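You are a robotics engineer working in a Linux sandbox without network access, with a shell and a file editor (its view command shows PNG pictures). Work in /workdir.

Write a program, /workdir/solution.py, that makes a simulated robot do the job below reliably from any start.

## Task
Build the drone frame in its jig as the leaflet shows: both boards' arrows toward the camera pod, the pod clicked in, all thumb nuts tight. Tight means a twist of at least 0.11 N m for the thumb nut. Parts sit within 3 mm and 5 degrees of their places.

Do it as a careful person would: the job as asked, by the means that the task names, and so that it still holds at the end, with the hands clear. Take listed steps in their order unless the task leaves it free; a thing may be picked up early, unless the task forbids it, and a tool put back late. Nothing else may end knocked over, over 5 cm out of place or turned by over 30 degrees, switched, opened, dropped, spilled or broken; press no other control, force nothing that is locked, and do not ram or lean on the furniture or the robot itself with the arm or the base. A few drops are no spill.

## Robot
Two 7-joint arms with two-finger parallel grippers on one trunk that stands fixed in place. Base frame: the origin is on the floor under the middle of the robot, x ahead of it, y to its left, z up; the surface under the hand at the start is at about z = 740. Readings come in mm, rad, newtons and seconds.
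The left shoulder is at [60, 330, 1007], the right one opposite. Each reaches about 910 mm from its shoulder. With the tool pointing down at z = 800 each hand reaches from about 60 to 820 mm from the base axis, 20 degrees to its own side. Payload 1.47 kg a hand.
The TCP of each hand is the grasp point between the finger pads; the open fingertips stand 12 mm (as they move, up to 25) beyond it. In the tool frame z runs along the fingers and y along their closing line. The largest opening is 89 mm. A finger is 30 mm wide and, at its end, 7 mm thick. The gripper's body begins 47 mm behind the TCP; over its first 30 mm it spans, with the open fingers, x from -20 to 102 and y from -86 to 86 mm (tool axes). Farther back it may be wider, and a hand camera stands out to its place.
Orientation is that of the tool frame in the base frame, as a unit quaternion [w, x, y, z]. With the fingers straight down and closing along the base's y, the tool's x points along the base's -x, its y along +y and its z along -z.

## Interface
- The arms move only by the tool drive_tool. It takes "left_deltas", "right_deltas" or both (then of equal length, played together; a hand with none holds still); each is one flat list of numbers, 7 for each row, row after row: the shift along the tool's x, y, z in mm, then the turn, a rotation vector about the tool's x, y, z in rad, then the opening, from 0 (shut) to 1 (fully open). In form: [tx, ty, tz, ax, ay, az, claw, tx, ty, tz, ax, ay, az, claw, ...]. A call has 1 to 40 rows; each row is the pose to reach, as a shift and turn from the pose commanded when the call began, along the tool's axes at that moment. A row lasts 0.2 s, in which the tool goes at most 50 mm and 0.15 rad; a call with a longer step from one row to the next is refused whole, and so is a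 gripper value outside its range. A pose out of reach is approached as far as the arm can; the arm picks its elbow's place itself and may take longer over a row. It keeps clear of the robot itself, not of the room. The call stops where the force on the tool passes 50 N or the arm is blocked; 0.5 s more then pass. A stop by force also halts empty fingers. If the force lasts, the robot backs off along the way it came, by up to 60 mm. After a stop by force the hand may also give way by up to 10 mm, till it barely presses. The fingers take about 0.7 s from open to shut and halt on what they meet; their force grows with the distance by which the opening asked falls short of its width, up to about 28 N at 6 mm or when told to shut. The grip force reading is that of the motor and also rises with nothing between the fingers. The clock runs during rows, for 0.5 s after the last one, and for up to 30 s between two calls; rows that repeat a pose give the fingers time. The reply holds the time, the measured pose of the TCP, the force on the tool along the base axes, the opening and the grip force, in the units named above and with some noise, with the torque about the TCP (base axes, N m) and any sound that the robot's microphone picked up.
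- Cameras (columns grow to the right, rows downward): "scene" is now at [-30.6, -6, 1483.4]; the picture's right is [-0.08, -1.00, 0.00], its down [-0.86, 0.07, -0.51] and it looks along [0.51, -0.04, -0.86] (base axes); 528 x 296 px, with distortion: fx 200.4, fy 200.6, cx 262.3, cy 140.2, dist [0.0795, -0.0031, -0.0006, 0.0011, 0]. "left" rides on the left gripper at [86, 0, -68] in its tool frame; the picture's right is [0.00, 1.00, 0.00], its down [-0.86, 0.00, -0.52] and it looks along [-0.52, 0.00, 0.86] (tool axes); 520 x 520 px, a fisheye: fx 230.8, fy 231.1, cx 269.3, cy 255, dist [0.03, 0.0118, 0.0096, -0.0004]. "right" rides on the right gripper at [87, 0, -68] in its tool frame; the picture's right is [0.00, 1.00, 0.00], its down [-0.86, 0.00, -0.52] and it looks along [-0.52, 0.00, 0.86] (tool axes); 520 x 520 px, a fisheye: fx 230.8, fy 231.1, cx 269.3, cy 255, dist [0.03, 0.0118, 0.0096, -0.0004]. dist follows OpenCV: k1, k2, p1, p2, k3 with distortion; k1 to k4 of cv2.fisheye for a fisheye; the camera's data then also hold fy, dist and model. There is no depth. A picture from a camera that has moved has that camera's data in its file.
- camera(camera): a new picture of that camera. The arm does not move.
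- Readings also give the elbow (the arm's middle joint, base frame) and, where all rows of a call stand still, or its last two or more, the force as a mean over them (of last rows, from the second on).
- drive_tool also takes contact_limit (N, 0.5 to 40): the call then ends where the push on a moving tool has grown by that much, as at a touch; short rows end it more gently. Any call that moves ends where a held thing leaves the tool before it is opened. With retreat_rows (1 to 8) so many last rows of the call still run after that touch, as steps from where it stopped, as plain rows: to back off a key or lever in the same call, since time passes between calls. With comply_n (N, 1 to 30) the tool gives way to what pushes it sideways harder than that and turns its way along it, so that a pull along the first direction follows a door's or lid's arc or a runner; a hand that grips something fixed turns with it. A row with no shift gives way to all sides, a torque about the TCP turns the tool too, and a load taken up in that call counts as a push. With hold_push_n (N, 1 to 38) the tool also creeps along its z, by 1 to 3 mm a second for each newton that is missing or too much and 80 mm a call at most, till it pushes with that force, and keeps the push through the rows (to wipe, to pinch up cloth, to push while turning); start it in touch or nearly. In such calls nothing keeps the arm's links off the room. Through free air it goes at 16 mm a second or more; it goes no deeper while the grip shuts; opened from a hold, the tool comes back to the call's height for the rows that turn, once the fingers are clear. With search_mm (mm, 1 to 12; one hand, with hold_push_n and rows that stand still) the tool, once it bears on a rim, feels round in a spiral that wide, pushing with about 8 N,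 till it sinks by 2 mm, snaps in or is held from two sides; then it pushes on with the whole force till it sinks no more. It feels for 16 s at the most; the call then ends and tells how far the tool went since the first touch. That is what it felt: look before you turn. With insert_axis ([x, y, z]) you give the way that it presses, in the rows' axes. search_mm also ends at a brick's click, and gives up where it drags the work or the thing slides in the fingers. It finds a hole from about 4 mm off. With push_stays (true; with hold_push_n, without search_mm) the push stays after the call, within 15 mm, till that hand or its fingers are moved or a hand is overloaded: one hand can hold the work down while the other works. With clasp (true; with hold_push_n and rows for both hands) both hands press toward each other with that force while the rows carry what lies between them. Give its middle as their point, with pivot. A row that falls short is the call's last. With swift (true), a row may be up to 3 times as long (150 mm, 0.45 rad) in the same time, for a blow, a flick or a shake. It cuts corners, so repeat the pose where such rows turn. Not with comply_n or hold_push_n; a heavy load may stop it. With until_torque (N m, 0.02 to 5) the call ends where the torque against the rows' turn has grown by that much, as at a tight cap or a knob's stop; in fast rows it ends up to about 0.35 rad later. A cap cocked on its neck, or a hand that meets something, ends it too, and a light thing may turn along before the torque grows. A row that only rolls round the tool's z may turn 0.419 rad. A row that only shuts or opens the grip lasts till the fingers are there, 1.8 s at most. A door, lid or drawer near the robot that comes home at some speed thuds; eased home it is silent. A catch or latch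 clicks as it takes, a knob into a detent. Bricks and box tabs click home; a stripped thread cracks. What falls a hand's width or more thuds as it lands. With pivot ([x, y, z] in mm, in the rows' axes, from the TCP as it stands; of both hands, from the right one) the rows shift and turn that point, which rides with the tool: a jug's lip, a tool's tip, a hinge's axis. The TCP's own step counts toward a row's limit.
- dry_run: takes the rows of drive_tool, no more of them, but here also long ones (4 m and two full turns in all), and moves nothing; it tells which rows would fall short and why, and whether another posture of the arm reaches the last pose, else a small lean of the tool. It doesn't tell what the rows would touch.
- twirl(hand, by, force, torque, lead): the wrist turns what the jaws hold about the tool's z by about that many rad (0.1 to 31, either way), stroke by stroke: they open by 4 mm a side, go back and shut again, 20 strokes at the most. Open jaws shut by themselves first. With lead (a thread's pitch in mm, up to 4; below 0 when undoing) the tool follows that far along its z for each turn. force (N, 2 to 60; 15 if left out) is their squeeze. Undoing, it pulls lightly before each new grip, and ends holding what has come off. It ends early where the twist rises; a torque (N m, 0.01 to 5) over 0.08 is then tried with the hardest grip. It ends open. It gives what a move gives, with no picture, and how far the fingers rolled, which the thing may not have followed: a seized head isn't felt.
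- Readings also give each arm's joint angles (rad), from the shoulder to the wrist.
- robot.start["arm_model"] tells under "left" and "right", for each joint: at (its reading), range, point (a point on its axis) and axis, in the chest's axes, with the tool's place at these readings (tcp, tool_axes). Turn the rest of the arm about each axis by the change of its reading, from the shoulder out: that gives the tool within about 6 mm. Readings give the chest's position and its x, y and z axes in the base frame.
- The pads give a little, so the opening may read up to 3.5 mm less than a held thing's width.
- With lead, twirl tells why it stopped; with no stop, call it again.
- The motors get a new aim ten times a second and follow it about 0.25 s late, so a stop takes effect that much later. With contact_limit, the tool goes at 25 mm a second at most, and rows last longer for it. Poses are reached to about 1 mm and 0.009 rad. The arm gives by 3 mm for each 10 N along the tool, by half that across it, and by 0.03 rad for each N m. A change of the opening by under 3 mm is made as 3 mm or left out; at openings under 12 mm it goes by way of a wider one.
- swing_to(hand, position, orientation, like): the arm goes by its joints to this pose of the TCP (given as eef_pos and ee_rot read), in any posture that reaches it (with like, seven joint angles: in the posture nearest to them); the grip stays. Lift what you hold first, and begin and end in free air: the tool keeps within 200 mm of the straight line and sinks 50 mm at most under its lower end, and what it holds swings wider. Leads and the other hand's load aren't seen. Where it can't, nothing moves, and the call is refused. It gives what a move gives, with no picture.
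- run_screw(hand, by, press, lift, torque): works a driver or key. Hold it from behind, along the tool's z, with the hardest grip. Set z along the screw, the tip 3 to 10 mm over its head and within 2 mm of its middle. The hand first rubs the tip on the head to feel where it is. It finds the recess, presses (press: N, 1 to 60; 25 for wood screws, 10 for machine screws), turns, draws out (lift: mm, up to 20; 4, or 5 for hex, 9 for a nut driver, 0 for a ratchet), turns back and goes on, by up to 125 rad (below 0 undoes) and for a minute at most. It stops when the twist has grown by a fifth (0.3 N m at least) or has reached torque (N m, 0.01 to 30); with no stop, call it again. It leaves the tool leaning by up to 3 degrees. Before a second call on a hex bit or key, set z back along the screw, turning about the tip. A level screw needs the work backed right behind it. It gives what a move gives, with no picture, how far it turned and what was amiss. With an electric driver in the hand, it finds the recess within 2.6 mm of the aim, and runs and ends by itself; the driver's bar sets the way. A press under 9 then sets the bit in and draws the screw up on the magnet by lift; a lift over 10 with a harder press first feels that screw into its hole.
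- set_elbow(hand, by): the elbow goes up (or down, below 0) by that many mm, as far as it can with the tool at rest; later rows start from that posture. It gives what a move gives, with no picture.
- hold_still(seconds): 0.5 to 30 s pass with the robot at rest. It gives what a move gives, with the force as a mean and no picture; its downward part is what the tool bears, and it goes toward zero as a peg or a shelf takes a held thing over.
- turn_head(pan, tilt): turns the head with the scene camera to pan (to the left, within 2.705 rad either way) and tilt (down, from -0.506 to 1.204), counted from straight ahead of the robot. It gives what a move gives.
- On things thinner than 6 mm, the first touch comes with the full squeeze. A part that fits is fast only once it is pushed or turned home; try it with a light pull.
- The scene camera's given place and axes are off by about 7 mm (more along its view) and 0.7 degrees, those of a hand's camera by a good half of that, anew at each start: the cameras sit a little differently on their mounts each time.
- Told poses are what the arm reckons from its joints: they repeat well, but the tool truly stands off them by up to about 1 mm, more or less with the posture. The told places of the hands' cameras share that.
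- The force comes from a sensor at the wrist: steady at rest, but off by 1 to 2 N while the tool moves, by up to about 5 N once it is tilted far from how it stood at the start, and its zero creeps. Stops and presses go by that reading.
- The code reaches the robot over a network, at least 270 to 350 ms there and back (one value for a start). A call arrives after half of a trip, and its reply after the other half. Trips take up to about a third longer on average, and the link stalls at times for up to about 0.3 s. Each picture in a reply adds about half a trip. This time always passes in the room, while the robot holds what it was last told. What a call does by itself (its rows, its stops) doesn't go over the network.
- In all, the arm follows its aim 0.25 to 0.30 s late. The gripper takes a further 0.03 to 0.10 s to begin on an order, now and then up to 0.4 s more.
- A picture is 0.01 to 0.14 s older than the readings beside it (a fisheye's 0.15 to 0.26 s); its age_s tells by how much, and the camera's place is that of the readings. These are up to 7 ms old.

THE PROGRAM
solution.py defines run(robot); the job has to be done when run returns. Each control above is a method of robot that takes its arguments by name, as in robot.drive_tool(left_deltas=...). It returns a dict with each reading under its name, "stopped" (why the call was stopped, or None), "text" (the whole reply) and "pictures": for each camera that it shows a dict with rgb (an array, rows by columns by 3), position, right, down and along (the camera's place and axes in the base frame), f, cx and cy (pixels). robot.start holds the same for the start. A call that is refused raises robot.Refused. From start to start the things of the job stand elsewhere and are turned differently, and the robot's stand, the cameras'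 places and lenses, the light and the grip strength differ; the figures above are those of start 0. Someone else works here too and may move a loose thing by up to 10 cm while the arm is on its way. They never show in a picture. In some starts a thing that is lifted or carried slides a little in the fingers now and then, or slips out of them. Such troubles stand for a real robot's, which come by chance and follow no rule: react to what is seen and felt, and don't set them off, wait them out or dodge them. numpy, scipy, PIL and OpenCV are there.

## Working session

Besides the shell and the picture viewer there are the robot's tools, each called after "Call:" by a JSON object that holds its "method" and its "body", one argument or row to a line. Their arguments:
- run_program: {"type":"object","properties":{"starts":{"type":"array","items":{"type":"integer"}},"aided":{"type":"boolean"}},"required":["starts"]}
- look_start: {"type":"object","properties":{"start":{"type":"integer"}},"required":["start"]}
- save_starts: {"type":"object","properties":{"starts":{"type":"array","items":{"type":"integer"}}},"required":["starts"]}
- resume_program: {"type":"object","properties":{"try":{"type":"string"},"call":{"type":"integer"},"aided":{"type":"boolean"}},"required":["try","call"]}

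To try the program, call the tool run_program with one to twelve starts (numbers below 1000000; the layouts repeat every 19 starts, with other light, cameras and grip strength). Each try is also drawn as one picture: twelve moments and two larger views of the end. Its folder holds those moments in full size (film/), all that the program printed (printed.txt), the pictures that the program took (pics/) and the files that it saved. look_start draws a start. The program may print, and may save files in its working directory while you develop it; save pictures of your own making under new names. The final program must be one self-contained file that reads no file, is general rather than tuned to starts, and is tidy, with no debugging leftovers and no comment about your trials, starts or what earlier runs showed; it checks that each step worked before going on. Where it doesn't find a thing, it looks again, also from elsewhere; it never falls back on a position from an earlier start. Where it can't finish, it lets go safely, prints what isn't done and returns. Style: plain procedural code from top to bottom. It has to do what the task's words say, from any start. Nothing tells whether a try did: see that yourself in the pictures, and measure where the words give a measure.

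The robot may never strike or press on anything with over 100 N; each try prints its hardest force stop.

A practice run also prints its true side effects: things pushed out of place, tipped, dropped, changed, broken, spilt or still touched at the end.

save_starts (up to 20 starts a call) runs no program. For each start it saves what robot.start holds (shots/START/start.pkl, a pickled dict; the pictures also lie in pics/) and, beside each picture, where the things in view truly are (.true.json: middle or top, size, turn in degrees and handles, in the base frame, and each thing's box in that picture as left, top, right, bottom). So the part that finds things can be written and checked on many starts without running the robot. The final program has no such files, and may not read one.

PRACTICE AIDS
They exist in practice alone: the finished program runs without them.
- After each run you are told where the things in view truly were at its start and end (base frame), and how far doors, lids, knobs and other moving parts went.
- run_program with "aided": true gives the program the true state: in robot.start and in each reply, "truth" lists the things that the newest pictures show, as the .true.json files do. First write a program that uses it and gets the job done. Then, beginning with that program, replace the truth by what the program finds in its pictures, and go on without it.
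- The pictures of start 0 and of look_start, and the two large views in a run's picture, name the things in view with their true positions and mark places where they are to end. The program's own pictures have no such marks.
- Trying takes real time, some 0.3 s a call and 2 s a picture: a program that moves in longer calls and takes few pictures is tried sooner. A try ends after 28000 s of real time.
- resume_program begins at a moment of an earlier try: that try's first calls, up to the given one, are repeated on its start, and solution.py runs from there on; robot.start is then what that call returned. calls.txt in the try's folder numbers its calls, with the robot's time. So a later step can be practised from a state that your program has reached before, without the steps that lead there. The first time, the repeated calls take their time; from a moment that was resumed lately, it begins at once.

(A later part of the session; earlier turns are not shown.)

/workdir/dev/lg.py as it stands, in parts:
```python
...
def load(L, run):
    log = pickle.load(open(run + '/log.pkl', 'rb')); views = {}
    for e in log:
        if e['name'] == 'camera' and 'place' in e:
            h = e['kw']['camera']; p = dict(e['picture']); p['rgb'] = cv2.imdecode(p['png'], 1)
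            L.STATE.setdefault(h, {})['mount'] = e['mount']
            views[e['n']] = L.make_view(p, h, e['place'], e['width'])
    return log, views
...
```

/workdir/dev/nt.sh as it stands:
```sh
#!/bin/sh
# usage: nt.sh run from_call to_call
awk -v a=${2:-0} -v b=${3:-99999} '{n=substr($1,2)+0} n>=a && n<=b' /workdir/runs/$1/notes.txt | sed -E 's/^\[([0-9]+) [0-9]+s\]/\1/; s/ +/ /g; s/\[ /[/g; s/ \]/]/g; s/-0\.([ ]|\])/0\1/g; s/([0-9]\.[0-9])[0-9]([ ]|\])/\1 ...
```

```bash
cd /workdir/dev; for s in 0 1; do sh nt.sh 027_start$s 0 9999 230; echo; done
```

```text
17 frame [0.0 -0.1 0.0] (0.8 3093)
46 frame [0 -0.0 0.0] (0.8 3092)
61 take motor arm left (567.6 295.5 739.5 | -72.8 t0.0) x 113.4 yaw 90 lean 0 cost 0.4 rest
64 seen (567.7 295.7 740.4 | -72.7 t0.0) 0.7 245 0.87
67 shut 28.8 [-0.1 0.2 -0.1] tips 8.95
73 not arrived left (554.6 31.3 865.0 | -1.4 t0.0) (556.7 30.9 865.6 | -1.4 t0.2) [2.7 -1.0 -1.7 1.6 -1.0 1.3 1.1]
77 LAID motor arm True [614.5 29.8 752.6] ([624.0, -25.0, 751.0] 86.0 92) ['(639.8 -87.9 750.1 | 86.2 t71.5)', '(398.0 313.6 753.6 | 0.1 t0.0)', '(398.4 197.1 753.7 | 0.4 t0.0)', '(397.9 371.5 754.3 | 0.2 t0.0)']
82 changed motor arm (639.8 -87.9 750.1 | 86.2 t71.5) -> ['(638.8 -88.2 747.4 | 85.0 t88.7)']
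82 take motor arm left (638.8 -88.2 747.4 | 85.0 t88.7) x 0 yaw 90 lean 21 cost 20.0 rest
85 seen (638.4 -87.6 748.3 | 85.9 t89.1) 0.8 214 0.75
88 shut 28.8 [-0.3 -0.2 0.] tips 8.08
89 goal (253.1 -54.3 783.7 | -15.0 t44.0) (273.1 57.8 740.1 | -105.0 t0.0) wrist [87.3 -9.8 961.4] turn 4.37
93 joints [-0.1 -0.9 1.6 2.6 0.8 0.3 0.6]
100 RIGHTED? motor arm True True [273.0 57.7 740.1] ([270.0, -5.0, 759.0] -97.0 0) ['(277.0 55.3 739.5 | -96.7 t0.0)', '(398.0 313.6 753.6 | 0.1 t0.0)', '(398.4 197.1 753.7 | 0.4 t0.0)', '(397.9 371.5 754.3 | 0.2 t0.0)']
103 not arrived right (637.1 -161.9 865.0 | -120.0 t0.0) (637.2 -159.4 865.5 | -120.3 t0.3) [0.3 0.5 -0.0 1.5 0.0 1.0 2.3]
106 take spacer right (607.1 -213.8 740.2 | 60.0 t0.0) x 0 yaw 0 lean 0 cost 0.7 rest
109 seen (607.1 -213.7 740.6 | 60.0 t0.0) 0.9 55 0.89
112 shut 11.2 [0. -0.1 0.2] tips 15.21
114 not arrived right (264.5 -150.2 786.3 | 35.5 t64.0) (318.1 -160.3 864.6 | 26.1 t54.0) [0.7 -0.7 -0.3 3.1 -2.5 0.3 2.4]
115 not arrived right (264.5 -150.2 786.3 | 35.5 t64.0) (317.7 -160.3 865.1 | 26.7 t54.0) [0.7 -0.7 -0.3 3.1 -2.6 0.2 2.4]
116 swing refused right [0.4 -0.8 -0.1 3.0 -2.3 0. 2.2]
118 swing refused right [-1.9 -0.6 2.1 1.6 -2.5 -1.2 3.]
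119 not arrived right (264.5 -150.2 786.3 | 35.5 t64.0) (293.4 -137.9 873.7 | 31.1 t52.7) [0.6 -0.7 -0.1 3.0 -2.6 0.1 2.5]
120 not arrived right (264.5 -150.2 786.3 | 35.5 t64.0) (293.8 -137.8 873.9 | 31.1 t52.7) [0.6 -0.7 -0.1 3.0 -2.6 0.1 2.5]
124 not arrived right (215.7 -185.0 865.0 | 35.5 t0.0) (259.0 -160.2 979.6 | 31.5 t11.1) [-1. -0.4 1.3 2.1 -2.7 -1.3 2.7]
128 LAID spacer False [264.5 -150.1 752.6] ([324.0, -143.0, 745.0] 126.0 90) ['(333.5 -135.0 754.9 | -53.2 t89.3)', '(586.5 -165.5 737.9 | -0.0 t0.0)', '(508.1 -143.2 741.2 | 0.0 t0.0)', '(554.0 -316.5 741.0 | 0.0 t0.0)']
131 take spacer right (333.5 -135.0 754.9 | -53.2 t89.3) x 0 yaw 90 lean 21 cost 31.9 rest
134 seen (336.2 -134.8 755.5 | -55.0 t86.8) 0.3 42 0.61
134 goal (326.7 -4.7 779.9 | 15.0 t60.0) (343.5 -0.2 750.1 | 105.0 t0.0) wrist [120.0 -60.0 903.4] turn 4.23
134 joints [-1.7 -0.9 2.0 1.9 -2.4 -1.2 2.4]
139 RIGHTED? spacer False False [333.4 -134.9 754.9] ([324.0, -143.0, 745.0] 126.0 90) ['(313.6 -151.2 745.7 | 126.2 t89.8)', '(586.5 -165.5 737.9 | -0.0 t0.0)', '(508.1 -143.2 741.2 | 0.0 t0.0)', '(554.0 -316.5 741.0 | 0.0 t0.0)'
142 take spacer right (313.6 -151.2 745.7 | 126.2 t89.8) x 0 yaw 90 lean 21 cost 29.6 rest
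145 seen (313.6 -151.2 745.6 | 126.5 t90.0) 0.9 57 0.87
147 touched, tips 1.9 [-0.1 0.1 1.2] feel 2.5
149 shut 10.5 [0.1 -0.3 0.4] tips 1.92
150 goal (324.2 -5.4 780.6 | 15.0 t60.0) (343.5 -0.2 750.1 | 105.0 t0.0) wrist [117.6 -60.7 904.1] turn 4.24
154 joints [-0.7 0.2 1.9 2.7 -1.9 1.0 2.4]
159 RIGHTED? spacer True True [343.5 -0.1 750.1] ([345.0, -2.0, 764.0] 37.0 0) ['(508.1 -143.2 741.2 | 0.0 t0.0)', '(343.9 -3.7 742.5 | -0.0 t0.0)', '(586.5 -165.5 737.9 | -0.0 t0.0)', '(554.0 -316.5 741.0 | 0.0 t0.0)']
164 take thumb nut right (420.1 -277.1 746.1 | 165.0 t0.0) x 0 yaw 0 lean 0 cost 0.0 rest
167 seen (419.7 -276.8 745.3 | 165.0 t0.0) 0.9 54 0.96
170 shut 14.9 [0.2 -0.2 0.2] tips 1.61
179 LAID thumb nut True [599.5 -60.1 752.6] ([597.0, -58.0, 745.0] -179.0 180) ['(404.9 -145.2 740.8 | -0.0 t0.0)', '(597.4 -58.8 740.9 | 0.0 t0.0)', '(406.1 -342.0 746.2 | -0.0 t0.0)', '(254.3 -241.2 740.0 | -0.0 t0.0)', '(295.8 
184 take camera pod right (386.0 -218.3 745.2 | -67.1 t0.0) x -3 yaw 180 lean 0 cost 0.1 rest
187 seen (386.0 -218.3 745.5 | -67.2 t0.0) 0.7 128 0.83
190 shut 32.9 [0.1 0. 0.3] tips 11.59
199 LAID camera pod True [609.5 -10.1 752.6] None ['(648.7 4.9 741.0 | 21.0 t0.0)']
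204 take spacer right (586.5 -165.5 737.9 | 180.0 t0.0) x 0 yaw 0 lean 0 cost 0.0 rest
207 seen (586.5 -167.0 740.5 | -180.0 t0.0) 1.0 55 0.97
210 shut 10.5 [0.2 -0.1 0.1] tips 15.08
219 LAID spacer True [594.5 -110.1 752.6] ([615.0, -112.0, 745.0] -88.0 90) ['(508.7 -143.0 741.3 | -0.0 t0.0)', '(554.2 -316.1 741.2 | -0.0 t0.0)', '(601.3 -112.6 749.3 | 91.7 t85.6)', '(343.9 -3.7 742.5 | -0.0 t0.0)']
222 changed spacer (601.3 -112.6 749.3 | 91.7 t85.6) -> ['(598.7 -112.1 755.2 | 91.2 t78.6)']
222 take spacer right (598.7 -112.1 755.2 | 91.2 t78.6) x 0 yaw 90 lean 21 cost 25.1 rest
225 seen (599.7 -112.1 752.9 | 91.0 t77.8) 0.7 41 1.0
228 shut 0.0 [-0.4 -0.1 3.3] tips 1.85
229 goal (240.7 40.3 769.9 | 15.0 t60.0) (257.5 44.8 740.1 | 105.0 t0.0) wrist [34.0 -15.0 893.4] turn 4.53
229 joints [0.0 0.6 0.3 1.8 -0.4 0.5 -2.4]
234 RIGHTED? spacer False False [598.6 -112.0 755.2] ([616.0, -108.0, 745.0] -85.0 90) ['(508.5 -141.6 743.5 | -0.0 t0.0)', '(554.2 -316.1 741.2 | -0.0 t0.0)', '(602.4 -108.9 752.9 | 94.7 t85.2)', '(343.9 -3.7 742.5 | -0.0 t0.0)']
237 changed spacer (602.4 -108.9 752.9 | 94.7 t85.2) -> ['(598.1 -105.8 755.3 | 90.7 t79.8)']
237 take spacer right (598.1 -105.8 755.3 | 90.7 t79.8) x 0 yaw 90 lean 21 cost 28.5 rest
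240 seen (601.1 -108.6 747.5 | 93.9 t87.2) 0.9 45 0.94
243 shut 10.5 [0. -0.2 0.] tips -0.91
244 goal (240.8 40.3 769.5 | 15.0 t60.0) (257.5 44.8 740.1 | 105.0 t0.0) wrist [34.2 -15.0 893.0] turn 4.53
248 joints [-0.0 -1.0 1.6 2.7 -0.1 0.1 1.6]
253 RIGHTED? spacer True True [257.5 44.8 740.1] ([257.0, 45.0, 754.0] 172.0 0) ['(257.3 45.5 742.4 | -0.0 t0.0)', '(348.7 -6.0 742.5 | 0.0 t0.0)', '(508.5 -141.6 743.5 | -0.0 t0.0)', '(554.2 -316.1 741.2 | -0.0 t0.0)']
256 take thumb nut right (406.1 -342.0 746.2 | 180.0 t0.0) x 0 yaw 0 lean 0 cost 0.0 rest
259 seen (406.2 -342.2 746.0 | 180.0 t0.0) 1.0 54 1.0
261 touched, tips 5.5 [-0.3 0. 0.9] feel 0.0
263 shut 15.5 [0.2 -0.3 0.7] tips 5.51
265 not arrived right (269.5 -120.2 785.2 | 41.5 t68.0) (341.4 -237.2 864.8 | 19.4 t32.1) [0.7 -0.9 -0.8 3.1 -1.3 0.4 0.7]
266 not arrived right (269.5 -120.2 785.2 | 41.5 t68.0) (341.6 -237.4 865.0 | 19.3 t32.0) [0.7 -0.9 -0.8 3.1 -1.3 0.4 0.7]
267 swing refused right [0.8 -1.2 -0.7 3.1 -1.0 0.7 0.6]
271 not arrived right (269.5 -120.2 785.2 | 41.5 t68.0) (313.8 -134.4 874.6 | 37.4 t53.9) [1.1 -0.8 -1.0 3.1 -2.5 0.3 1.7]
272 not arrived right (269.5 -120.2 785.2 | 41.5 t68.0) (314.1 -134.5 875.0 | 37.4 t54.0) [1.1 -0.8 -1.0 3.1 -2.5 0.3 1.7]
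276 not arrived right (224.6 -159.9 865.0 | 41.5 t0.0) (255.6 -166.8 858.5 | 38.5 t10.2) [-1.4 -0.2 1.9 2.3 -2.8 -0.9 2.8]
280 LAID thumb nut False [269.5 -120.1 752.6] ([366.0, -127.0, 745.0] 35.0 180) ['(405.6 -145.5 740.7 | 0.0 t0.0)', '(255.9 -242.2 741.0 | 0.0 t0.0)', '(366.0 -126.8 741.2 | 0.0 t0.0)', '(328.7 -293.0 748.1 | 81.8 t87.5)', '(305.7
280 NO PLAN thumb nut
280 NO PLAN thumb nut
280 NO PLAN thumb nut
280 NO PLAN thumb nut

17 frame [-0.1 -0.1 0.0] (0.8 3077)
46 frame [-0.1 -0.0 0.0] (0.7 3136)
62 take motor arm left (495.3 162.8 752.5 | -3.5 t0.0) x 113.4 yaw 270 lean 0 cost 0.0 rest
65 seen (495.0 162.7 752.8 | -3.4 t0.0) 0.7 244 0.82
68 shut 28.9 [-0.3 -0.4 0.2] tips 9.29
74 not arrived left (715.1 -69.4 865.0 | -44.0 t0.0) (715.1 -69.0 864.9 | -44.2 t12.2) [0.3 1.2 0.7 0.4 -0.6 1.2 -0.1]
75 not arrived left (715.1 -69.4 865.0 | -44.0 t0.0) (715.1 -69.1 865.0 | -44.2 t12.2) [0.3 1.2 0.7 0.4 -0.6 1.2 -0.1]
76 swing refused left [0.4 1.2 0.6 0.3 -0.5 1.3 -0.1]
80 not arrived left (715.1 -69.4 865.0 | -44.0 t0.0) (671.1 -42.1 872.3 | -44.2 t0.3) [0.5 1.2 0.0 0.3 -0.0 1.5 -0.2]
81 not arrived left (715.1 -69.4 865.0 | -44.0 t0.0) (670.9 -42.1 872.1 | -44.2 t0.4) [0.5 1.2 0.0 0.3 -0.0 1.5 -0.2]
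84 LAID motor arm True [715.0 -69.4 752.4] ([759.0, -34.0, 751.0] -128.0 92) ['(511.6 52.2 751.0 | 20.6 t0.0)', '(809.9 4.7 741.7 | -127.1 t85.9)', '(499.1 220.9 752.6 | -3.7 t0.0)', '(502.6 279.3 755.0 | -3.7 t0.0)']
88 changed motor arm (809.9 4.7 741.7 | -127.1 t85.9) -> ['(813.1 1.9 746.4 | -127.0 t88.7)']
88 take motor arm right (813.1 1.9 746.4 | -127.0 t88.7) x 0 yaw 90 lean 16 cost 19.9 rest
91 seen (811.8 1.2 747.2 | -128.0 t89.6) 0.8 233 0.75
94 shut 28.9 [-1. -0.1 0.4] tips 5.56
95 goal (359.3 -46.0 781.0 | -0.0 t49.0) (358.1 -159.4 739.9 | 90.0 t0.0) wrist [172.8 -46.0 943.0] turn 4.33
99 joints [1.8 0.3 -0.5 2.4 1.7 -0.6 -0.5]
106 RIGHTED? motor arm True True [358.0 -159.4 739.9] ([367.0, -97.0, 759.0] 85.0 0) ['(361.0 -158.4 738.4 | 84.7 t0.0)', '(511.6 52.2 751.0 | 20.6 t0.0)', '(499.1 220.9 752.6 | -3.7 t0.0)', '(502.6 279.3 755.0 | -3.7 t0.0)']
109 take spacer right (638.3 -285.1 741.3 | -180.0 t0.0) x 0 yaw 0 lean 0 cost 0.0 rest
112 seen (637.8 -285.2 739.1 | -180.0 t0.0) 0.9 53 0.88
115 shut 11.3 [0.3 0. -0.1] tips 16.76
117 not arrived right (365.1 -249.4 786.3 | 35.2 t64.0) (374.8 -250.8 864.5 | 33.5 t61.9) [0.3 -0.5 -0.3 3.1 2.2 0.5 -2.7]
118 not arrived right (365.1 -249.4 786.3 | 35.2 t64.0) (372.1 -250.2 838.8 | 34.3 t62.5) [0.5 -0.4 -0.7 3.0 2.3 0.5 -3.0]
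119 swing refused right [0.6 -0.9 -0.5 3.0 2.2 0.1 -2.7]
121 swing refused right [2.5 -1.3 -1.3 1.7 1.8 -1.6 -3.0]
122 not arrived right (365.1 -249.4 786.3 | 35.2 t64.0) (384.1 -238.0 871.0 | 38.2 t53.5) [1.4 -1.6 -1.2 3.0 1.1 -0.9 -2.2]
123 not arrived right (365.1 -249.4 786.3 | 35.2 t64.0) (384.5 -238.2 870.8 | 38.2 t53.4) [1.4 -1.6 -1.2 3.0 1.2 -0.9 -2.2]
127 not arrived right (316.0 -284.0 865.0 | 35.2 t0.0) (347.4 -270.3 957.8 | 39.3 t8.5) [2.1 -0.9 -1.2 2.1 2.3 -1.5 -2.5]
131 LAID spacer False [365.0 -249.4 752.4] ([486.0, -241.0, 745.0] -82.0 90) ['(467.4 -243.7 756.3 | 97.1 t88.7)', '(638.4 -248.5 740.5 | 0.0 t0.0)', '(574.4 -304.5 746.3 | 0.0 t0.0)', '(655.6 -452.4 739.8 | -0.0 t0.0)']
136 changed spacer (467.4 -243.7 756.3 | 97.1 t88.7) -> ['(474.3 -243.4 748.5 | 97.7 t82.7)']
136 take spacer right (474.3 -243.4 748.5 | 97.7 t82.7) x 0 yaw 90 lean 21 cost 27.7 rest
139 seen (472.2 -243.6 744.7 | 97.2 t88.8) 0.9 60 0.96
141 touched, tips 0.6 [0.5 -0.1 0.4] feel 2.5
143 shut 10.5 [0.5 0. 0.1] tips 0.5
144 goal (439.2 -117.4 780.0 | 75.0 t60.0) (444.1 -99.4 749.9 | 165.0 t0.0) wrist [383.8 -324.0 903.5] turn 1.85
148 joints [0.3 0. -0.2 2.6 1.6 0.9 -2.5]
153 RIGHTED? spacer True True [444.0 -99.4 749.9] ([444.0, -99.0, 764.0] 52.0 180) ['(443.2 -100.3 742.5 | 0.0 t0.0)', '(573.3 -305.8 744.4 | -0.0 t0.0)', '(638.4 -248.5 740.5 | 0.0 t0.0)', '(655.6 -452.4 739.8 | -0.0 t0.0)']
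156 take thumb nut right (497.2 -308.0 745.5 | 180.0 t0.0) x 0 yaw 0 lean 0 cost 0.0 rest
159 seen (496.3 -308.5 744.5 | 180.0 t0.0) 1.0 54 1.0
162 shut 14.4 [0.2 0.2 0.] tips 1.83
171 LAID thumb nut True [700.0 -159.4 752.4] ([697.0, -161.0, 747.0] 126.0 90) ['(691.4 -166.3 749.5 | 125.2 t89.0)', '(359.6 -355.7 740.1 | -0.0 t0.0)', '(519.8 -546.9 738.3 | 0.0 t0.0)']
174 take thumb nut right (691.4 -166.3 749.5 | 125.2 t89.0) x 0 yaw 90 lean 11 cost 21.1 rest
177 seen (691.7 -166.4 745.9 | 125.9 t88.3) 0.9 42 0.85
180 shut 14.4 [0. 0.2 0.3] tips 4.84
181 goal (618.6 -108.9 779.8 | 105.0 t51.0) (616.1 -99.4 749.9 | -165.0 t0.0) wrist [668.2 -294.2 935.2] turn 1.37
186 joints [-0.7 1.2 1.3 1.6 -0.3 1.0 -1.4]
191 RIGHTED? thumb nut True True [616.0 -99.4 749.9] None ['(615.8 -99.3 743.8 | -0.0 t0.0)', '(359.6 -355.7 740.1 | -0.0 t0.0)', '(519.8 -546.9 738.3 | 0.0 t0.0)']
196 take camera pod right (535.9 -488.8 739.9 | -114.4 t0.0) x -3 yaw 0 lean 0 cost 0.1 rest
199 seen (536.4 -489.2 741.2 | -113.5 t0.0) 0.8 138 0.82
202 shut 32.8 [0. 0.5 2.4] tips 15.16
211 LAID camera pod True [710.0 -109.4 752.4] None ['(722.9 -106.7 767.8 | 16.5 t62.7)']
211 NO PLAN camera pod
211 NO PLAN camera pod
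211 NO PLAN camera pod
211 NO PLAN camera pod
216 take spacer right (573.3 -305.8 744.4 | 180.0 t0.0) x 0 yaw 0 lean 0 cost 0.0 rest
219 seen (573.4 -304.7 744.7 | 180.0 t0.0) 0.9 56 0.88
222 shut 11.3 [0.2 0.2 0.] tips 11.81
231 LAID spacer True [695.0 -209.4 752.4] None ['(654.8 -452.0 740.0 | -0.0 t0.0)', '(637.8 -248.9 739.7 | -0.0 t0.0)', '(701.2 -194.8 752.5 | 117.5 t89.6)', '(436.8 -88.1 741.9 | 0.0 t0.0)', '(443.2 -100.3 742.5 | 0.0 t0.0)']
231 NO PLAN spacer
231 NO PLAN spacer
231 NO PLAN spacer
231 NO PLAN spacer
234 take thumb nut right (359.6 -355.7 740.1 | 180.0 t0.0) x 0 yaw 0 lean 0 cost 0.0 rest
237 seen (359.0 -356.3 739.6 | -180.0 t0.0) 0.8 54 1.0
239 touched, tips 11.3 [0.2 -0.1 1.5] feel 0.0
239 NOT TAKEN thumb nut
```

```bash
cd /workdir/dev; for s in 3 5; do sh nt.sh 027_start$s 0 9999 200 | grep -v "not arrived\|swing ref"; echo; done
```

```text
17 frame [0.0 -0.1 0.0] (0.8 3085)
45 frame [-0.0 -0.0 0.0] (0.8 3103)
61 take motor arm left (665.2 86.8 740.8 | 108.0 t0.0) x 113.4 yaw 90 lean 0 cost 0.1 rest
64 seen (665.0 86.5 740.3 | 107.9 t0.0) 0.7 245 0.85
67 shut 28.8 [-0.1 -0.3 0.2] tips 8.82
76 LAID motor arm True [664.4 -19.9 752.3] ([660.0, -77.0, 751.0] 76.0 92) ['(664.3 -142.0 749.5 | 75.7 t73.7)', '(444.6 320.8 752.8 | -1.6 t0.0)', '(441.4 204.6 752.9 | -1.5 t0.0)', '(443.0 262.5 752
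79 changed motor arm (664.3 -142.0 749.5 | 75.7 t73.7) -> ['(663.2 -140.7 747.8 | 74.9 t88.2)']
79 take motor arm left (663.2 -140.7 747.8 | 74.9 t88.2) x 0 yaw 90 lean 16 cost 20.3 rest
82 seen (663.1 -140.8 747.9 | 75.4 t89.3) 0.7 231 0.81
85 shut 28.8 [-0.4 0. -0.1] tips 7.32
86 goal (293.2 -101.4 781.5 | -15.0 t49.0) (323.0 8.1 739.9 | -105.0 t0.0) wrist [113.1 -53.1 943.5] turn 4.31
90 joints [1.8 0.5 -0.3 2.1 1.9 -0.7 -0.7]
97 RIGHTED? motor arm True True [322.9 8.0 739.8] ([315.0, -53.0, 759.0] -100.0 0) ['(325.4 7.6 739.2 | -99.8 t0.0)', '(444.6 320.8 752.8 | -1.6 t0.0)', '(441.4 204.6 752.9 | -1.5 t0.0)', '(443.0 262.
103 take spacer right (639.6 -246.7 739.0 | 75.0 t0.0) x 0 yaw 0 lean 0 cost 0.7 rest
106 seen (639.3 -247.0 738.9 | 75.0 t0.0) 0.9 55 0.91
109 shut 11.2 [-0.2 0.2 0.3] tips 16.75
125 LAID spacer False [314.4 -199.9 752.3] ([338.0, -100.0, 745.0] -28.0 90) ['(332.2 -116.3 755.2 | 151.6 t89.1)', '(607.2 -322.6 739.9 | -0.0 t0.0)', '(664.4 -195.0 738.9 | -0.0 t0.0)', '(659.3 -281
130 changed spacer (332.2 -116.3 755.2 | 151.6 t89.1) -> ['(331.5 -111.4 746.8 | 152.1 t88.3)']
130 take spacer right (331.5 -111.4 746.8 | 152.1 t88.3) x -11 yaw 180 lean 0 cost 32.5 rest
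133 seen (331.5 -111.7 744.7 | 152.2 t90.0) 0.9 59 1.0
135 touched, tips 10.5 [-0.5 -0.9 1.7] feel 2.5
135 goal (554.5 -49.9 775.4 | -0.0 t0.0) (565.5 -49.9 749.9 | 0.0 t0.0) wrist [554.4 -49.9 1022.3] turn 3.66
135 joints [0.6 0.0 0.0 2.6 0 0.4 -1.9]
140 RIGHTED? spacer False False [331.4 -111.3 746.7] ([338.0, -100.0, 745.0] -28.0 90) ['(344.4 -86.8 744.9 | -27.3 t89.7)', '(607.2 -322.6 739.9 | -0.0 t0.0)', '(664.4 -195.0 738.9 | -0.0 t0.0)', '(6
143 take spacer right (344.4 -86.8 744.9 | -27.3 t89.7) x 11 yaw 180 lean 0 cost 37.3 rest
146 seen (344.1 -87.1 744.8 | -26.2 t87.4) 1.0 57 0.81
148 touched, tips 10.9 [-1.2 -0.1 2.5] feel 2.5
148 goal (404.5 -49.9 775.9 | -0.0 t0.0) (393.5 -49.9 749.9 | 0.0 t0.0) wrist [404.4 -49.9 1022.8] turn 3.82
148 joints [-0.1 0.1 0.7 2.5 -0.2 0.5 1.2]
153 RIGHTED? spacer False False [344.4 -86.8 744.8] ([338.0, -100.0, 745.0] -28.0 90) ['(331.9 -112.3 746.2 | 154.4 t86.9)', '(607.2 -322.6 739.9 | -0.0 t0.0)', '(664.4 -195.0 738.9 | -0.0 t0.0)', '(6
156 take spacer right (331.9 -112.3 746.2 | 154.4 t86.9) x -11 yaw 0 lean 0 cost 42.4 rest
159 seen (330.4 -111.3 744.2 | 151.9 t89.0) 0.9 57 0.85
161 touched, tips 11.6 [-0.6 -0.4 2.] feel 2.5
161 goal (382.4 -49.8 776.3 | 180.0 t0.0) (393.5 -49.9 749.9 | 0.0 t0.0) wrist [382.4 -49.8 1023.2] turn 0.72
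161 joints [-0.1 0.1 0.8 2.6 -0.2 0.4 1.3]
166 RIGHTED? spacer False False [331.9 -112.3 746.2] ([338.0, -100.0, 745.0] -28.0 90) ['(330.3 -111.2 743.9 | 151.3 t90.0)', '(607.2 -322.6 739.9 | -0.0 t0.0)', '(664.4 -195.0 738.9 | -0.0 t0.0)', '(
169 take spacer right (330.3 -111.2 743.9 | 151.3 t90.0) x -11 yaw 0 lean 0 cost 47.5 rest
172 seen (331.2 -111.5 744.8 | 151.7 t89.6) 1.0 57 0.78
174 touched, tips 10.4 [-0.4 0.2 1.2] feel 2.5
174 goal (382.5 -49.9 776.6 | -180.0 t0.0) (393.5 -49.9 749.9 | 0.0 t0.0) wrist [382.4 -49.9 1023.5] turn 0.72
174 joints [0.0 0.0 0.6 2.6 -0.1 0.4 1.2]
179 RIGHTED? spacer False False [330.3 -111.1 743.9] ([338.0, -100.0, 745.0] -28.0 90) ['(344.4 -86.8 744.8 | -27.8 t89.8)', '(607.2 -322.6 739.9 | -0.0 t0.0)', '(664.4 -195.0 738.9 | -0.0 t0.0)', '(6
182 take thumb nut right (294.4 -340.2 739.0 | 180.0 t0.0) x 0 yaw 0 lean 0 cost 0.0 rest
185 seen (294.3 -340.9 739.3 | -180.0 t0.0) 1.0 54 0.72
188 shut 15.7 [-0.3 0.4 0.] tips 1.43
197 LAID thumb nut True [649.4 -109.9 752.3] ([642.0, -129.0, 745.0] -164.0 180) ['(476.6 -232.0 745.2 | -0.0 t0.0)', '(642.2 -127.7 740.7 | -0.0 t0.0)', '(420.6 -272.2 745.0 | -0.0 t0.0)', '(444.5 -3
202 take camera pod right (300.1 -215.2 738.6 | 86.9 t0.0) x -3 yaw 180 lean 0 cost 0.0 rest
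205 seen (300.4 -215.6 738.7 | 86.2 t0.0) 0.8 128 0.83
208 shut 32.8 [-0.2 0.5 0.1] tips 17.33
217 LAID camera pod True [659.4 -59.9 752.3] ([693.0, -62.0, 770.0] -178.0 37) ['(705.1 -60.6 752.0 | 1.6 t36.9)']
222 take spacer right (607.2 -322.6 739.9 | 165.0 t0.0) x 0 yaw 0 lean 0 cost 0.0 rest
225 seen (607.0 -322.9 739.1 | 165.0 t0.0) 1.0 55 0.89
228 shut 10.9 [-0.5 0.7 -0.2] tips 16.83
237 LAID spacer True [644.4 -159.9 752.3] None ['(664.4 -195.4 738.6 | -0.0 t0.0)', '(659.5 -281.5 738.8 | -0.0 t0.0)', '(651.0 -157.9 747.3 | 100.9 t85.3)', '(344.4 -86.8 744.8 | -27.8 t89.8)']
240 take spacer right (651.0 -157.9 747.3 | 100.9 t85.3) x 0 yaw 180 lean 0 cost 40.4 rest
243 seen (651.0 -157.7 743.8 | 101.2 t88.1) 1.0 59 1.0
245 touched, tips 1.8 [0. 0.7 0.4] feel 2.5
247 shut 28.0 [-0.3 0.6 -0.2] tips 1.82
248 goal (564.9 -50.0 776.5 | -0.0 t0.0) (565.5 -49.9 749.9 | 0.0 t0.0) wrist [564.9 -49.9 1023.5] turn 3.65
252 joints [0.3 0.4 0.1 1.7 -0.1 0.9 0.5]
257 RIGHTED? spacer True True [565.4 -49.9 749.8] None ['(663.9 -195.7 739.1 | 0.0 t0.0)', '(658.7 -281.6 739.1 | -0.0 t0.0)', '(344.4 -86.8 744.8 | -27.8 t89.8)', '(565.7 -36.4 753.9 | -0.9 t88.0)']
260 take spacer right (344.4 -86.8 744.8 | -27.8 t89.8) x 11 yaw 180 lean 0 cost 32.3 rest
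263 seen (344.1 -87.1 744.3 | -26.5 t87.3) 1.0 57 0.85
265 touched, tips 11.6 [-0.4 0.2 0.4] feel 2.5
265 goal (404.5 -49.9 775.7 | -0.0 t0.0) (393.5 -49.9 749.9 | 0.0 t0.0) wrist [404.4 -49.9 1022.6] turn 3.82
265 joints [0.1 0.0 0.4 2.5 -0.1 0.5 1.2]
270 RIGHTED? spacer False False [344.3 -86.8 744.8] ([338.0, -100.0, 745.0] -28.0 90) ['(331.8 -112.2 746.0 | 154.0 t86.5)', '(663.9 -195.7 739.1 | 0.0 t0.0)', '(658.7 -281.6 739.1 | -0.0 t0.0)', '(56
273 take spacer right (331.8 -112.2 746.0 | 154.0 t86.5) x -11 yaw 0 lean 0 cost 37.6 rest
276 seen (330.9 -111.4 744.5 | 152.4 t88.5) 0.9 57 0.84
278 touched, tips 11.6 [-0.6 0. 1.4] feel 2.5
278 goal (382.5 -49.8 776.7 | 180.0 t0.0) (393.5 -49.9 749.9 | 0.0 t0.0) wrist [382.4 -49.7 1023.7] turn 0.72
278 joints [0.1 0.0 0.4 2.6 -0.1 0.4 1.2]
283 RIGHTED? spacer False False [331.8 -112.1 745.9] ([338.0, -100.0, 745.0] -28.0 90) ['(344.0 -86.6 744.1 | -28.3 t89.8)', '(663.9 -195.7 739.1 | 0.0 t0.0)', '(658.7 -281.6 739.1 | -0.0 t0.0)', '(56
286 take spacer right (344.0 -86.6 744.1 | -28.3 t89.8) x 11 yaw 180 lean 0 cost 41.8 rest
289 seen (344.1 -87.0 744.5 | -27.6 t89.0) 1.0 58 1.0
291 touched, tips 11.0 [-0.1 0.5 0.] feel 2.5
291 goal (404.5 -49.9 776.4 | -0.0 t0.0) (393.5 -49.9 749.9 | 0.0 t0.0) wrist [404.4 -49.9 1023.4] turn 3.82
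291 joints [0.1 0.0 0.5 2.6 -0.0 0.4 1.2]
296 RIGHTED? spacer False False [344.0 -86.6 744.0] ([338.0, -100.0, 745.0] -28.0 90) ['(343.9 -87.0 744.3 | -26.9 t87.9)', '(663.9 -195.7 739.1 | 0.0 t0.0)', '(658.7 -281.6 739.1 | -0.0 t0.0)', '(565
299 take thumb nut right (420.6 -272.2 745.0 | -165.0 t0.0) x 0 yaw 0 lean 0 cost 0.0 rest
302 seen (419.9 -272.2 744.5 | -165.0 t0.0) 1.0 54 0.92
305 shut 15.7 [-0.3 0.8 -0.2] tips 1.32
314 LAID thumb nut True [319.4 -169.9 752.3] ([321.0, -167.0, 745.0] 71.0 180) ['(443.8 -338.6 744.4 | -0.0 t0.0)', '(476.2 -232.5 745.7 | -0.0 t0.0)', '(321.0 -165.9 740.9 | -0.0 t0.0)', '(376.7 -340
314 NO PLAN thumb nut
314 NO PLAN thumb nut
314 NO PLAN thumb nut
314 NO PLAN thumb nut

17 frame [0 -0.1 0.0] (0.8 3089)
46 frame [-0.1 -0.1 0.1] (0.8 3187)
62 take motor arm left (598.0 264.7 753.0 | 0.1 t0.0) x 113.4 yaw 270 lean 0 cost 0.0 rest
65 seen (598.2 264.4 753.5 | 0.2 t0.0) 0.7 245 0.88
68 shut 28.8 [0. 0.2 0.3] tips 9.33
84 LAID motor arm True [814.8 -19.3 752.2] ([840.0, 31.0, 751.0] -106.0 92) ['(714.0 86.9 752.8 | 26.3 t10.5)', '(599.6 188.2 777.3 | 7.1 t11.1)', '(870.2 85.9 762.5 | -103.0 t60.4)', '(598.0 322.8 75
89 changed motor arm (870.2 85.9 762.5 | -103.0 t60.4) -> ['(873.9 84.6 746.9 | -104.8 t79.2)']
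89 NO PLAN motor arm
89 NO PLAN motor arm
89 NO PLAN motor arm
89 NO PLAN motor arm
96 take spacer right (831.3 -215.7 740.2 | -165.0 t0.0) x 8 yaw 0 lean -16 cost 9.8 rest
99 seen (831.7 -216.5 740.5 | -165.0 t0.0) 0.9 45 0.68
102 shut 10.8 [0.1 0. 0.3] tips 19.78
111 LAID spacer True [464.8 -199.3 752.2] ([490.0, -191.0, 745.0] -80.0 90) ['(475.7 -192.9 747.1 | 99.3 t88.8)', '(683.1 -329.8 746.2 | -0.0 t0.0)', '(679.6 -228.7 745.7 | -0.0 t0.0)', '(801.7 -354.5
114 take spacer right (475.7 -192.9 747.1 | 99.3 t88.8) x 11 yaw 180 lean 0 cost 31.6 rest
117 seen (475.9 -193.0 745.2 | 100.1 t88.0) 0.7 60 0.85
119 touched, tips 8.6 [-1.2 0.1 1.3] feel 2.5
119 goal (468.9 -49.4 765.3 | -0.0 t0.0) (457.9 -49.4 739.7 | -0.0 t0.0) wrist [468.8 -49.3 1012.2] turn 3.74
119 joints [-0.4 0.3 0.7 2.3 -0.4 0.5 -1.0]
124 RIGHTED? spacer False False [475.6 -192.8 747.0] ([490.0, -191.0, 745.0] -80.0 90) ['(503.4 -188.0 746.4 | -79.6 t87.5)', '(683.1 -329.8 746.2 | -0.0 t0.0)', '(679.6 -228.7 745.7 | -0.0 t0.0)', '(
127 take spacer right (503.4 -188.0 746.4 | -79.6 t87.5) x 0 yaw 90 lean 21 cost 31.5 rest
130 seen (503.5 -188.4 746.2 | -80.4 t88.0) 0.9 44 0.88
132 touched, tips 11.3 [-0.2 -0.2 1.] feel 0.0
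132 goal (526.4 -44.7 779.7 | -15.0 t60.0) (543.9 -49.4 749.7 | 75.0 t0.0) wrist [319.7 10.6 903.1] turn 4.32
132 joints [-0.4 0.7 0.8 1.9 -0.4 1.1 0.4]
137 RIGHTED? spacer False False [503.4 -188.0 746.4] ([490.0, -191.0, 745.0] -80.0 90) ['(503.4 -188.3 746.1 | -80.1 t88.2)', '(683.1 -329.8 746.2 | -0.0 t0.0)', '(679.6 -228.7 745.7 | -0.0 t0.0)', '(
140 take spacer right (503.4 -188.3 746.1 | -80.1 t88.2) x 0 yaw 180 lean 0 cost 35.8 rest
143 seen (503.3 -188.3 745.7 | -80.3 t88.9) 0.7 60 0.89
145 touched, tips 10.8 [-0.1 0. 1.2] feel 2.5
145 goal (543.9 -49.3 775.3 | -0.0 t0.0) (543.9 -49.4 749.7 | -0.0 t0.0) wrist [543.8 -49.3 1022.3] turn 3.67
145 joints [-0.4 0.3 0.7 2.3 -0.4 0.5 2.0]
150 RIGHTED? spacer False False [503.4 -188.3 746.1] ([490.0, -191.0, 745.0] -80.0 90) ['(503.3 -188.3 745.7 | -79.9 t89.2)', '(683.1 -329.8 746.2 | -0.0 t0.0)', '(679.6 -228.7 745.7 | -0.0 t0.0)', '(
153 take spacer right (503.3 -188.3 745.7 | -79.9 t89.2) x 0 yaw 90 lean 21 cost 36.9 rest
156 seen (503.1 -188.4 745.7 | -80.4 t88.1) 1.0 43 0.96
158 touched, tips 11.6 [-0.3 0. 1.] feel 2.5
158 goal (453.0 -67.6 769.8 | 75.0 t60.0) (457.9 -49.4 739.7 | 165.0 t0.0) wrist [397.6 -274.2 893.2] turn 2.0
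158 joints [-0.3 0.6 0.6 1.9 -0.3 1.1 0.3]
163 RIGHTED? spacer False False [503.2 -188.2 745.6] ([490.0, -191.0, 745.0] -80.0 90) ['(503.1 -188.4 745.6 | -80.5 t88.2)', '(683.1 -329.8 746.2 | -0.0 t0.0)', '(679.6 -228.7 745.7 | -0.0 t0.0)', '(
168 take thumb nut right (521.3 -432.2 740.0 | 165.0 t0.0) x 0 yaw 0 lean 0 cost 0.0 rest
171 seen (521.2 -432.0 739.0 | 165.0 t0.0) 1.0 54 0.94
174 shut 15.2 [0.1 -0.1 0.6] tips 2.07
190 LAID thumb nut True [799.8 -109.3 752.2] ([799.0, -112.0, 745.0] 80.0 180) ['(569.0 -215.8 746.2 | 0.0 t0.0)', '(798.2 -111.6 740.8 | -0.0 t0.0)', '(589.5 -430.3 740.0 | -0.0 t0.0)', '(705.0 -434.
193 take camera pod right (604.4 -334.1 744.9 | -98.7 t0.0) x -3 yaw 0 lean 0 cost 0.0 rest
196 seen (606.0 -335.9 745.0 | -97.1 t0.0) 0.9 138 0.91
199 shut 32.8 [0.1 0.2 0.6] tips 11.64
215 LAID camera pod True [809.8 -59.3 752.2] ([795.0, -74.0, 758.0] -138.0 122) ['(807.6 -62.0 766.8 | 41.7 t61.6)']
218 changed camera pod (807.6 -62.0 766.8 | 41.7 t61.6) -> ['(808.1 -61.5 771.3 | 41.8 t60.9)']
218 take camera pod right (808.1 -61.5 771.3 | 41.8 t60.9) x 0 yaw 90 lean 6 cost 27.2 rest
221 seen (809.1 -60.0 767.7 | 41.0 t62.7) 0.7 143 0.61
224 shut 34.8 [0.2 0.2 0.6] tips 11.2
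225 goal (458.1 -49.4 772.7 | -0.0 t54.0) (457.9 -49.4 739.7 | -0.0 t0.0) wrist [258.2 -49.3 917.8] turn 4.1
225 joints [0.3 1.0 -0.1 1.2 0.7 0.4 2.1]
237 RIGHTED? camera pod False False [808.0 -61.5 771.2] None ['(808.1 -61.5 771.3 | 41.8 t60.9)']
240 take camera pod right (808.1 -61.5 771.3 | 41.8 t60.9) x 0 yaw 90 lean 6 cost 33.8 rest
243 seen (807.9 -60.8 769.9 | 41.7 t58.3) 0.8 143 0.69
246 shut 34.8 [0.2 0.4 0.4] tips 10.55
247 goal (458.1 -49.4 772.7 | -0.0 t54.0) (457.9 -49.4 739.7 | -0.0 t0.0) wrist [258.2 -49.3 917.8] turn 4.1
247 joints [0.3 1.0 -0.0 1.2 0.8 0.3 2.]
259 RIGHTED? camera pod False False [808.0 -61.5 771.2] None ['(809.1 -61.3 769.3 | 37.8 t59.8)']
262 take camera pod right (809.1 -61.3 769.3 | 37.8 t59.8) x 0 yaw 90 lean 6 cost 35.7 rest
265 seen (807.2 -60.5 769.5 | 42.2 t59.7) 0.7 143 0.67
268 shut 34.8 [0.2 0.4 0.8] tips 10.82
269 goal (460.0 -49.4 772.7 | -0.0 t54.0) (457.9 -49.4 739.7 | -0.0 t0.0) wrist [260.1 -49.3 917.8] turn 4.09
269 joints [0.3 1.0 -0.0 1.2 0.8 0.3 2.0]
281 RIGHTED? camera pod False False [809.0 -61.3 769.2] None ['(809.1 -61.3 769.3 | 37.8 t59.8)']
284 take camera pod right (809.1 -61.3 769.3 | 37.8 t59.8) x 0 yaw 90 lean 11 cost 43.7 rest
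287 seen (807.2 -61.3 770.5 | 40.9 t61.6) 0.6 141 0.7
290 shut 34.8 [-0.1 0.2 0.4] tips 11.46
291 goal (469.2 -49.4 777.1 | -0.0 t49.0) (457.9 -49.4 739.7 | -0.0 t0.0) wrist [282.7 -49.3 939.1] turn 4.04
295 joints [1.2 0.0 -0.5 2.4 -1.7 0.4 2.2]
300 RIGHTED? camera pod True True [457.8 -49.3 739.7] ([465.0, -47.0, 761.0] 179.0 0) ['(464.3 -47.4 739.2 | -0.8 t0.0)']
303 take spacer right (503.1 -188.4 745.6 | -80.5 t88.2) x 0 yaw 90 lean 16 cost 0.6 rest
306 seen (503.3 -188.4 745.7 | -80.9 t88.0) 0.9 44 0.85
308 touched, tips 11.4 [-0.5 0.6 0.9] feel 0.0
308 NOT TAKEN spacer
314 take thumb nut right (589.5 -430.3 740.0 | 165.0 t0.0) x 0 yaw 0 lean 0 cost 0.0 rest
317 seen (589.1 -430.4 739.4 | 165.0 t0.0) 1.0 54 0.94
320 shut 15.6 [0.1 0.4 0.4] tips 2.1
329 LAID thumb nut True [469.8 -169.3 752.2] ([471.0, -169.0, 745.0] -65.0 180) ['(568.8 -214.7 745.8 | 0.0 t0.0)', '(471.2 -169.3 740.6 | -0.0 t0.0)', '(509.8 -324.0 748.4 | 67.6 t88.7)', '(540.9 -35
329 NO PLAN thumb nut
329 NO PLAN thumb nut
329 NO PLAN thumb nut
329 NO PLAN thumb nut
```

```bash
cd /workdir/dev; cat mkstate.py; head -c 900 state52.py; echo; python - <<'E'
import json,glob
seen=set()
for f in glob.glob('/workdir/shots/[0-3]/pics/*.true.json'):
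    d=json.load(open(f))
    for x in (d if isinstance(d,list) else d.get('things',[])):
        k=(x['name'],str(x.get('size')))
        if k not in seen: seen.add(k); print(x['name'],x.get('size'),x.get('centre'),x.get('yaw'))
E
ls ../runs/025_start52; tail -60 ../runs/025_start52/solution.py | head -5; grep -n "def nut_truth" -A12 ../runs/025_start52/solution.py; grep -n "^def run" -A25 ../runs/025_start52/solution.py | sed -n 14,50p
```

```text
import pickle, sys, numpy as np
log=pickle.load(open('/workdir/runs/'+sys.argv[1]+'/log.pkl','rb'))
s=[e for e in log if e.get('what')=='end'][0]['state']
L=lambda T: np.round(T,6).tolist()
print('''

def restore(robot):
    robot.start.setdefault('arm_model', {h: {'point': [[0, 0, 0]]} for h in HANDS})
    begin(robot)
    STATE['left']['mount'] = np.array(%s)
    STATE['right']['mount'] = np.array(%s)
    STATE['left']['shoulder'] = np.array(%s); STATE['right']['shoulder'] = np.array(%s)
    STATE['jig'] = twist(untwist(np.array(%s)))
    STATE['frame'] = twist(untwist(np.array(%s)))
    STATE['mounted'] = [(k, s) for k in KIT for s in KIT[k]['seats']]
    STATE['turned'] = %s
    STATE['finder'] = 'right'
''' % (L(s['left']['mount']),L(s['right']['mount']),L(s['left']['shoulder']),L(s['right']['shoulder']),L(s['jig']),L(s['frame']),[round(float(x),2) for x in s.get('turned',[])]))


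def restore(robot):
    begin(robot)
    STATE['left']['mount'] = np.array([[-0.001564, -0.853123, -0.521708, 88.35476], [0.99999, 0.000874, -0.004427, -1.383467], [0.004233, -0.52171, 0.853112, -65.787904], [0.0, 0.0, 0.0, 1.0]])
    STATE['right']['mount'] = np.array([[-0.002644, -0.851806, -0.52385, 87.430426], [0.99999, -0.000413, -0.004376, 0.823936], [0.003511, -0.523857, 0.851799, -69.505095], [0.0, 0.0, 0.0, 1.0]])
    STATE['left']['shoulder'] = np.array([59.768, 329.924, 1007.1]); STATE['right']['shoulder'] = np.array([60.032, -330.076, 1007.1])
    STATE['jig'] = twist(untwist(np.array([[-0.004114, -0.999992, 0.0, 530.062413], [0.999992, -0.004114, 0.0, -49.706914], [0.0, 0.0, 1.0, 751.797313], [0.0, 0.0, 0.0, 1.0]])))
    STATE['frame'] = twist(untwist(np.array([[-0.003535, -0.999994, 0.0, 532.85518], [0.999994, -0.003535, 0.0, -48.897479], [0.0, 0.0, 1.0, 751.797313], [0.0
motor arm [143.0, 30.0, 38.0] [506.0, 319.0, 772.0] -1.0
middle plate [84.0, 84.0, 3.0] [361.0, 166.0, 755.0] -91.0
top plate [122.0, 84.0, 6.0] [364.0, 283.0, 756.0] -91.0
speed controller [45.0, 41.0, 8.0] [368.0, -260.0, 757.0] -90.0
flight controller [38.0, 38.0, 8.0] [368.0, -342.0, 757.0] -90.0
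spacer [11.0, 11.0, 28.0] [664.0, -197.0, 754.0] -86.0
thumb nut [16.0, 16.0, 10.0] [476.0, -233.0, 751.0] -32.0
calls.txt
film
film.png
log.pkl
notes.txt
pics
printed.txt
solution.py
    return t and (t['centre'], t['yaw'], t['tilt']), top and (top[0]['centre'], top[0]['yaw'], top[0]['tilt'])

def run(robot):
    restore(robot)
    STATE['left'].update(parked=True, level=751.8); STATE['right']['level'] = 752.7
1689:def nut_truth(hand):
1690-    r = STATE['robot'].camera(camera=hand)
1691-    p = tool_pose(hand)[:3, 3]
1692-    t = [x for x in r.get('truth', []) if x.get('name') == 'thumb nut']
1693-    t = min(t, key=lambda x: apart(x['centre'], p), default=None)
1694-    top = [x for x in r.get('truth', []) if 'top' in x.get('name', '')]
1695-    return t and (t['centre'], t['yaw'], t['tilt']), top and (top[0]['centre'], top[0]['yaw'], top[0]['tilt'])
1696-
1697-def run(robot):
1698-    restore(robot)
1699-    STATE['left'].update(parked=True, level=751.8); STATE['right']['level'] = 752.7
1700-    for number in (2, 1):
1701-        turn_nut(number, 2 * THREAD, 0.06)
1677-    robot.start.setdefault('arm_model', {h: {'point': [[0, 0, 0]]} for h in HANDS})
1678-    begin(robot)
1679-    STATE['left']['mount'] = np.array([[-0.001564, -0.853123, -0.521708, 88.35476], [0.99999, 0.000874, -0.004427, -1.383467], [0.004233, -0.52171, 0.853112, -65.787904], [0.0, 0.0, 0.0, 1.0]])
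1680-    STATE['right']['mount'] = np.array([[-0.002644, -0.851806, -0.52385, 87.430426], [0.99999, -0.000413, -0.004376, 0.823936], [0.003511, -0.523857, 0.851799, -69.505095], [0.0, 0.0, 0.0, 1.0]])
1681-    STATE['left']['shoulder'] = np.array([59.768, 329.924, 1007.1]); STATE['right']['shoulder'] = np.array([60.032, -330.076, 1007.1])
1682-    STATE['jig'] = twist(untwist(np.array([[-0.004114, -0.999992, 0.0, 530.062413], [0.999992, -0.004114, 0.0, -49.706914], [0.0, 0.0, 1.0, 751.797313], [0.0, 0.0, 0.0, 1.0]])))
1683-    STATE['frame'] = twist(untwist(np.array([[-0.003535, -0.999994, 0.0, 532.85518], [0.999994, -0.003535, 0.0, -48.897479], [0.0, 0.0, 1.0, 751.797313], [0.0, 0.0, 0.0, 1.0]])))
1684-    STATE['mounted'] = [(k, s) for k in KIT for s in KIT[k]['seats']]
1685-    STATE['turned'] = [37.76, 38.08, 36.55, 37.95]
1686-    STATE['finder'] = 'right'
1687-
1688-
1689-def nut_truth(hand):
--
1697:def run(robot):
1698-    restore(robot)
1699-    STATE['left'].update(parked=True, level=751.8); STATE['right']['level'] = 752.7
1700-    for number in (2, 1):
1701-        turn_nut(number, 2 * THREAD, 0.06)
1702-        note('turned', STATE['turned'], nut_truth('right')[0])
1703-    for number in CROSSWISE:
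1704-        tighten_nut(number)
1705-
1706-
1707-import pickle as _pickle, time as _time
1708-np.set_printoptions(precision=2, suppress=True, linewidth=200)
1709-_LOG = []
1710-_NOTES = open('notes.txt', 'w')
1711-class _Logged:
1712-    def __init__(self, robot):
1713-        self._r = robot; self.start = robot.start; self.Refused = robot.Refused; self.n = 0
1714-    def __getattr__(self, name):
1715-        def f(**kw):
1716-            import sys
1717-            fr = sys._getframe(1); stack = []
1718-            while fr is not None and len(stack) < 9:
1719-                stack.append(fr.f_code.co_name); fr = fr.f_back
```

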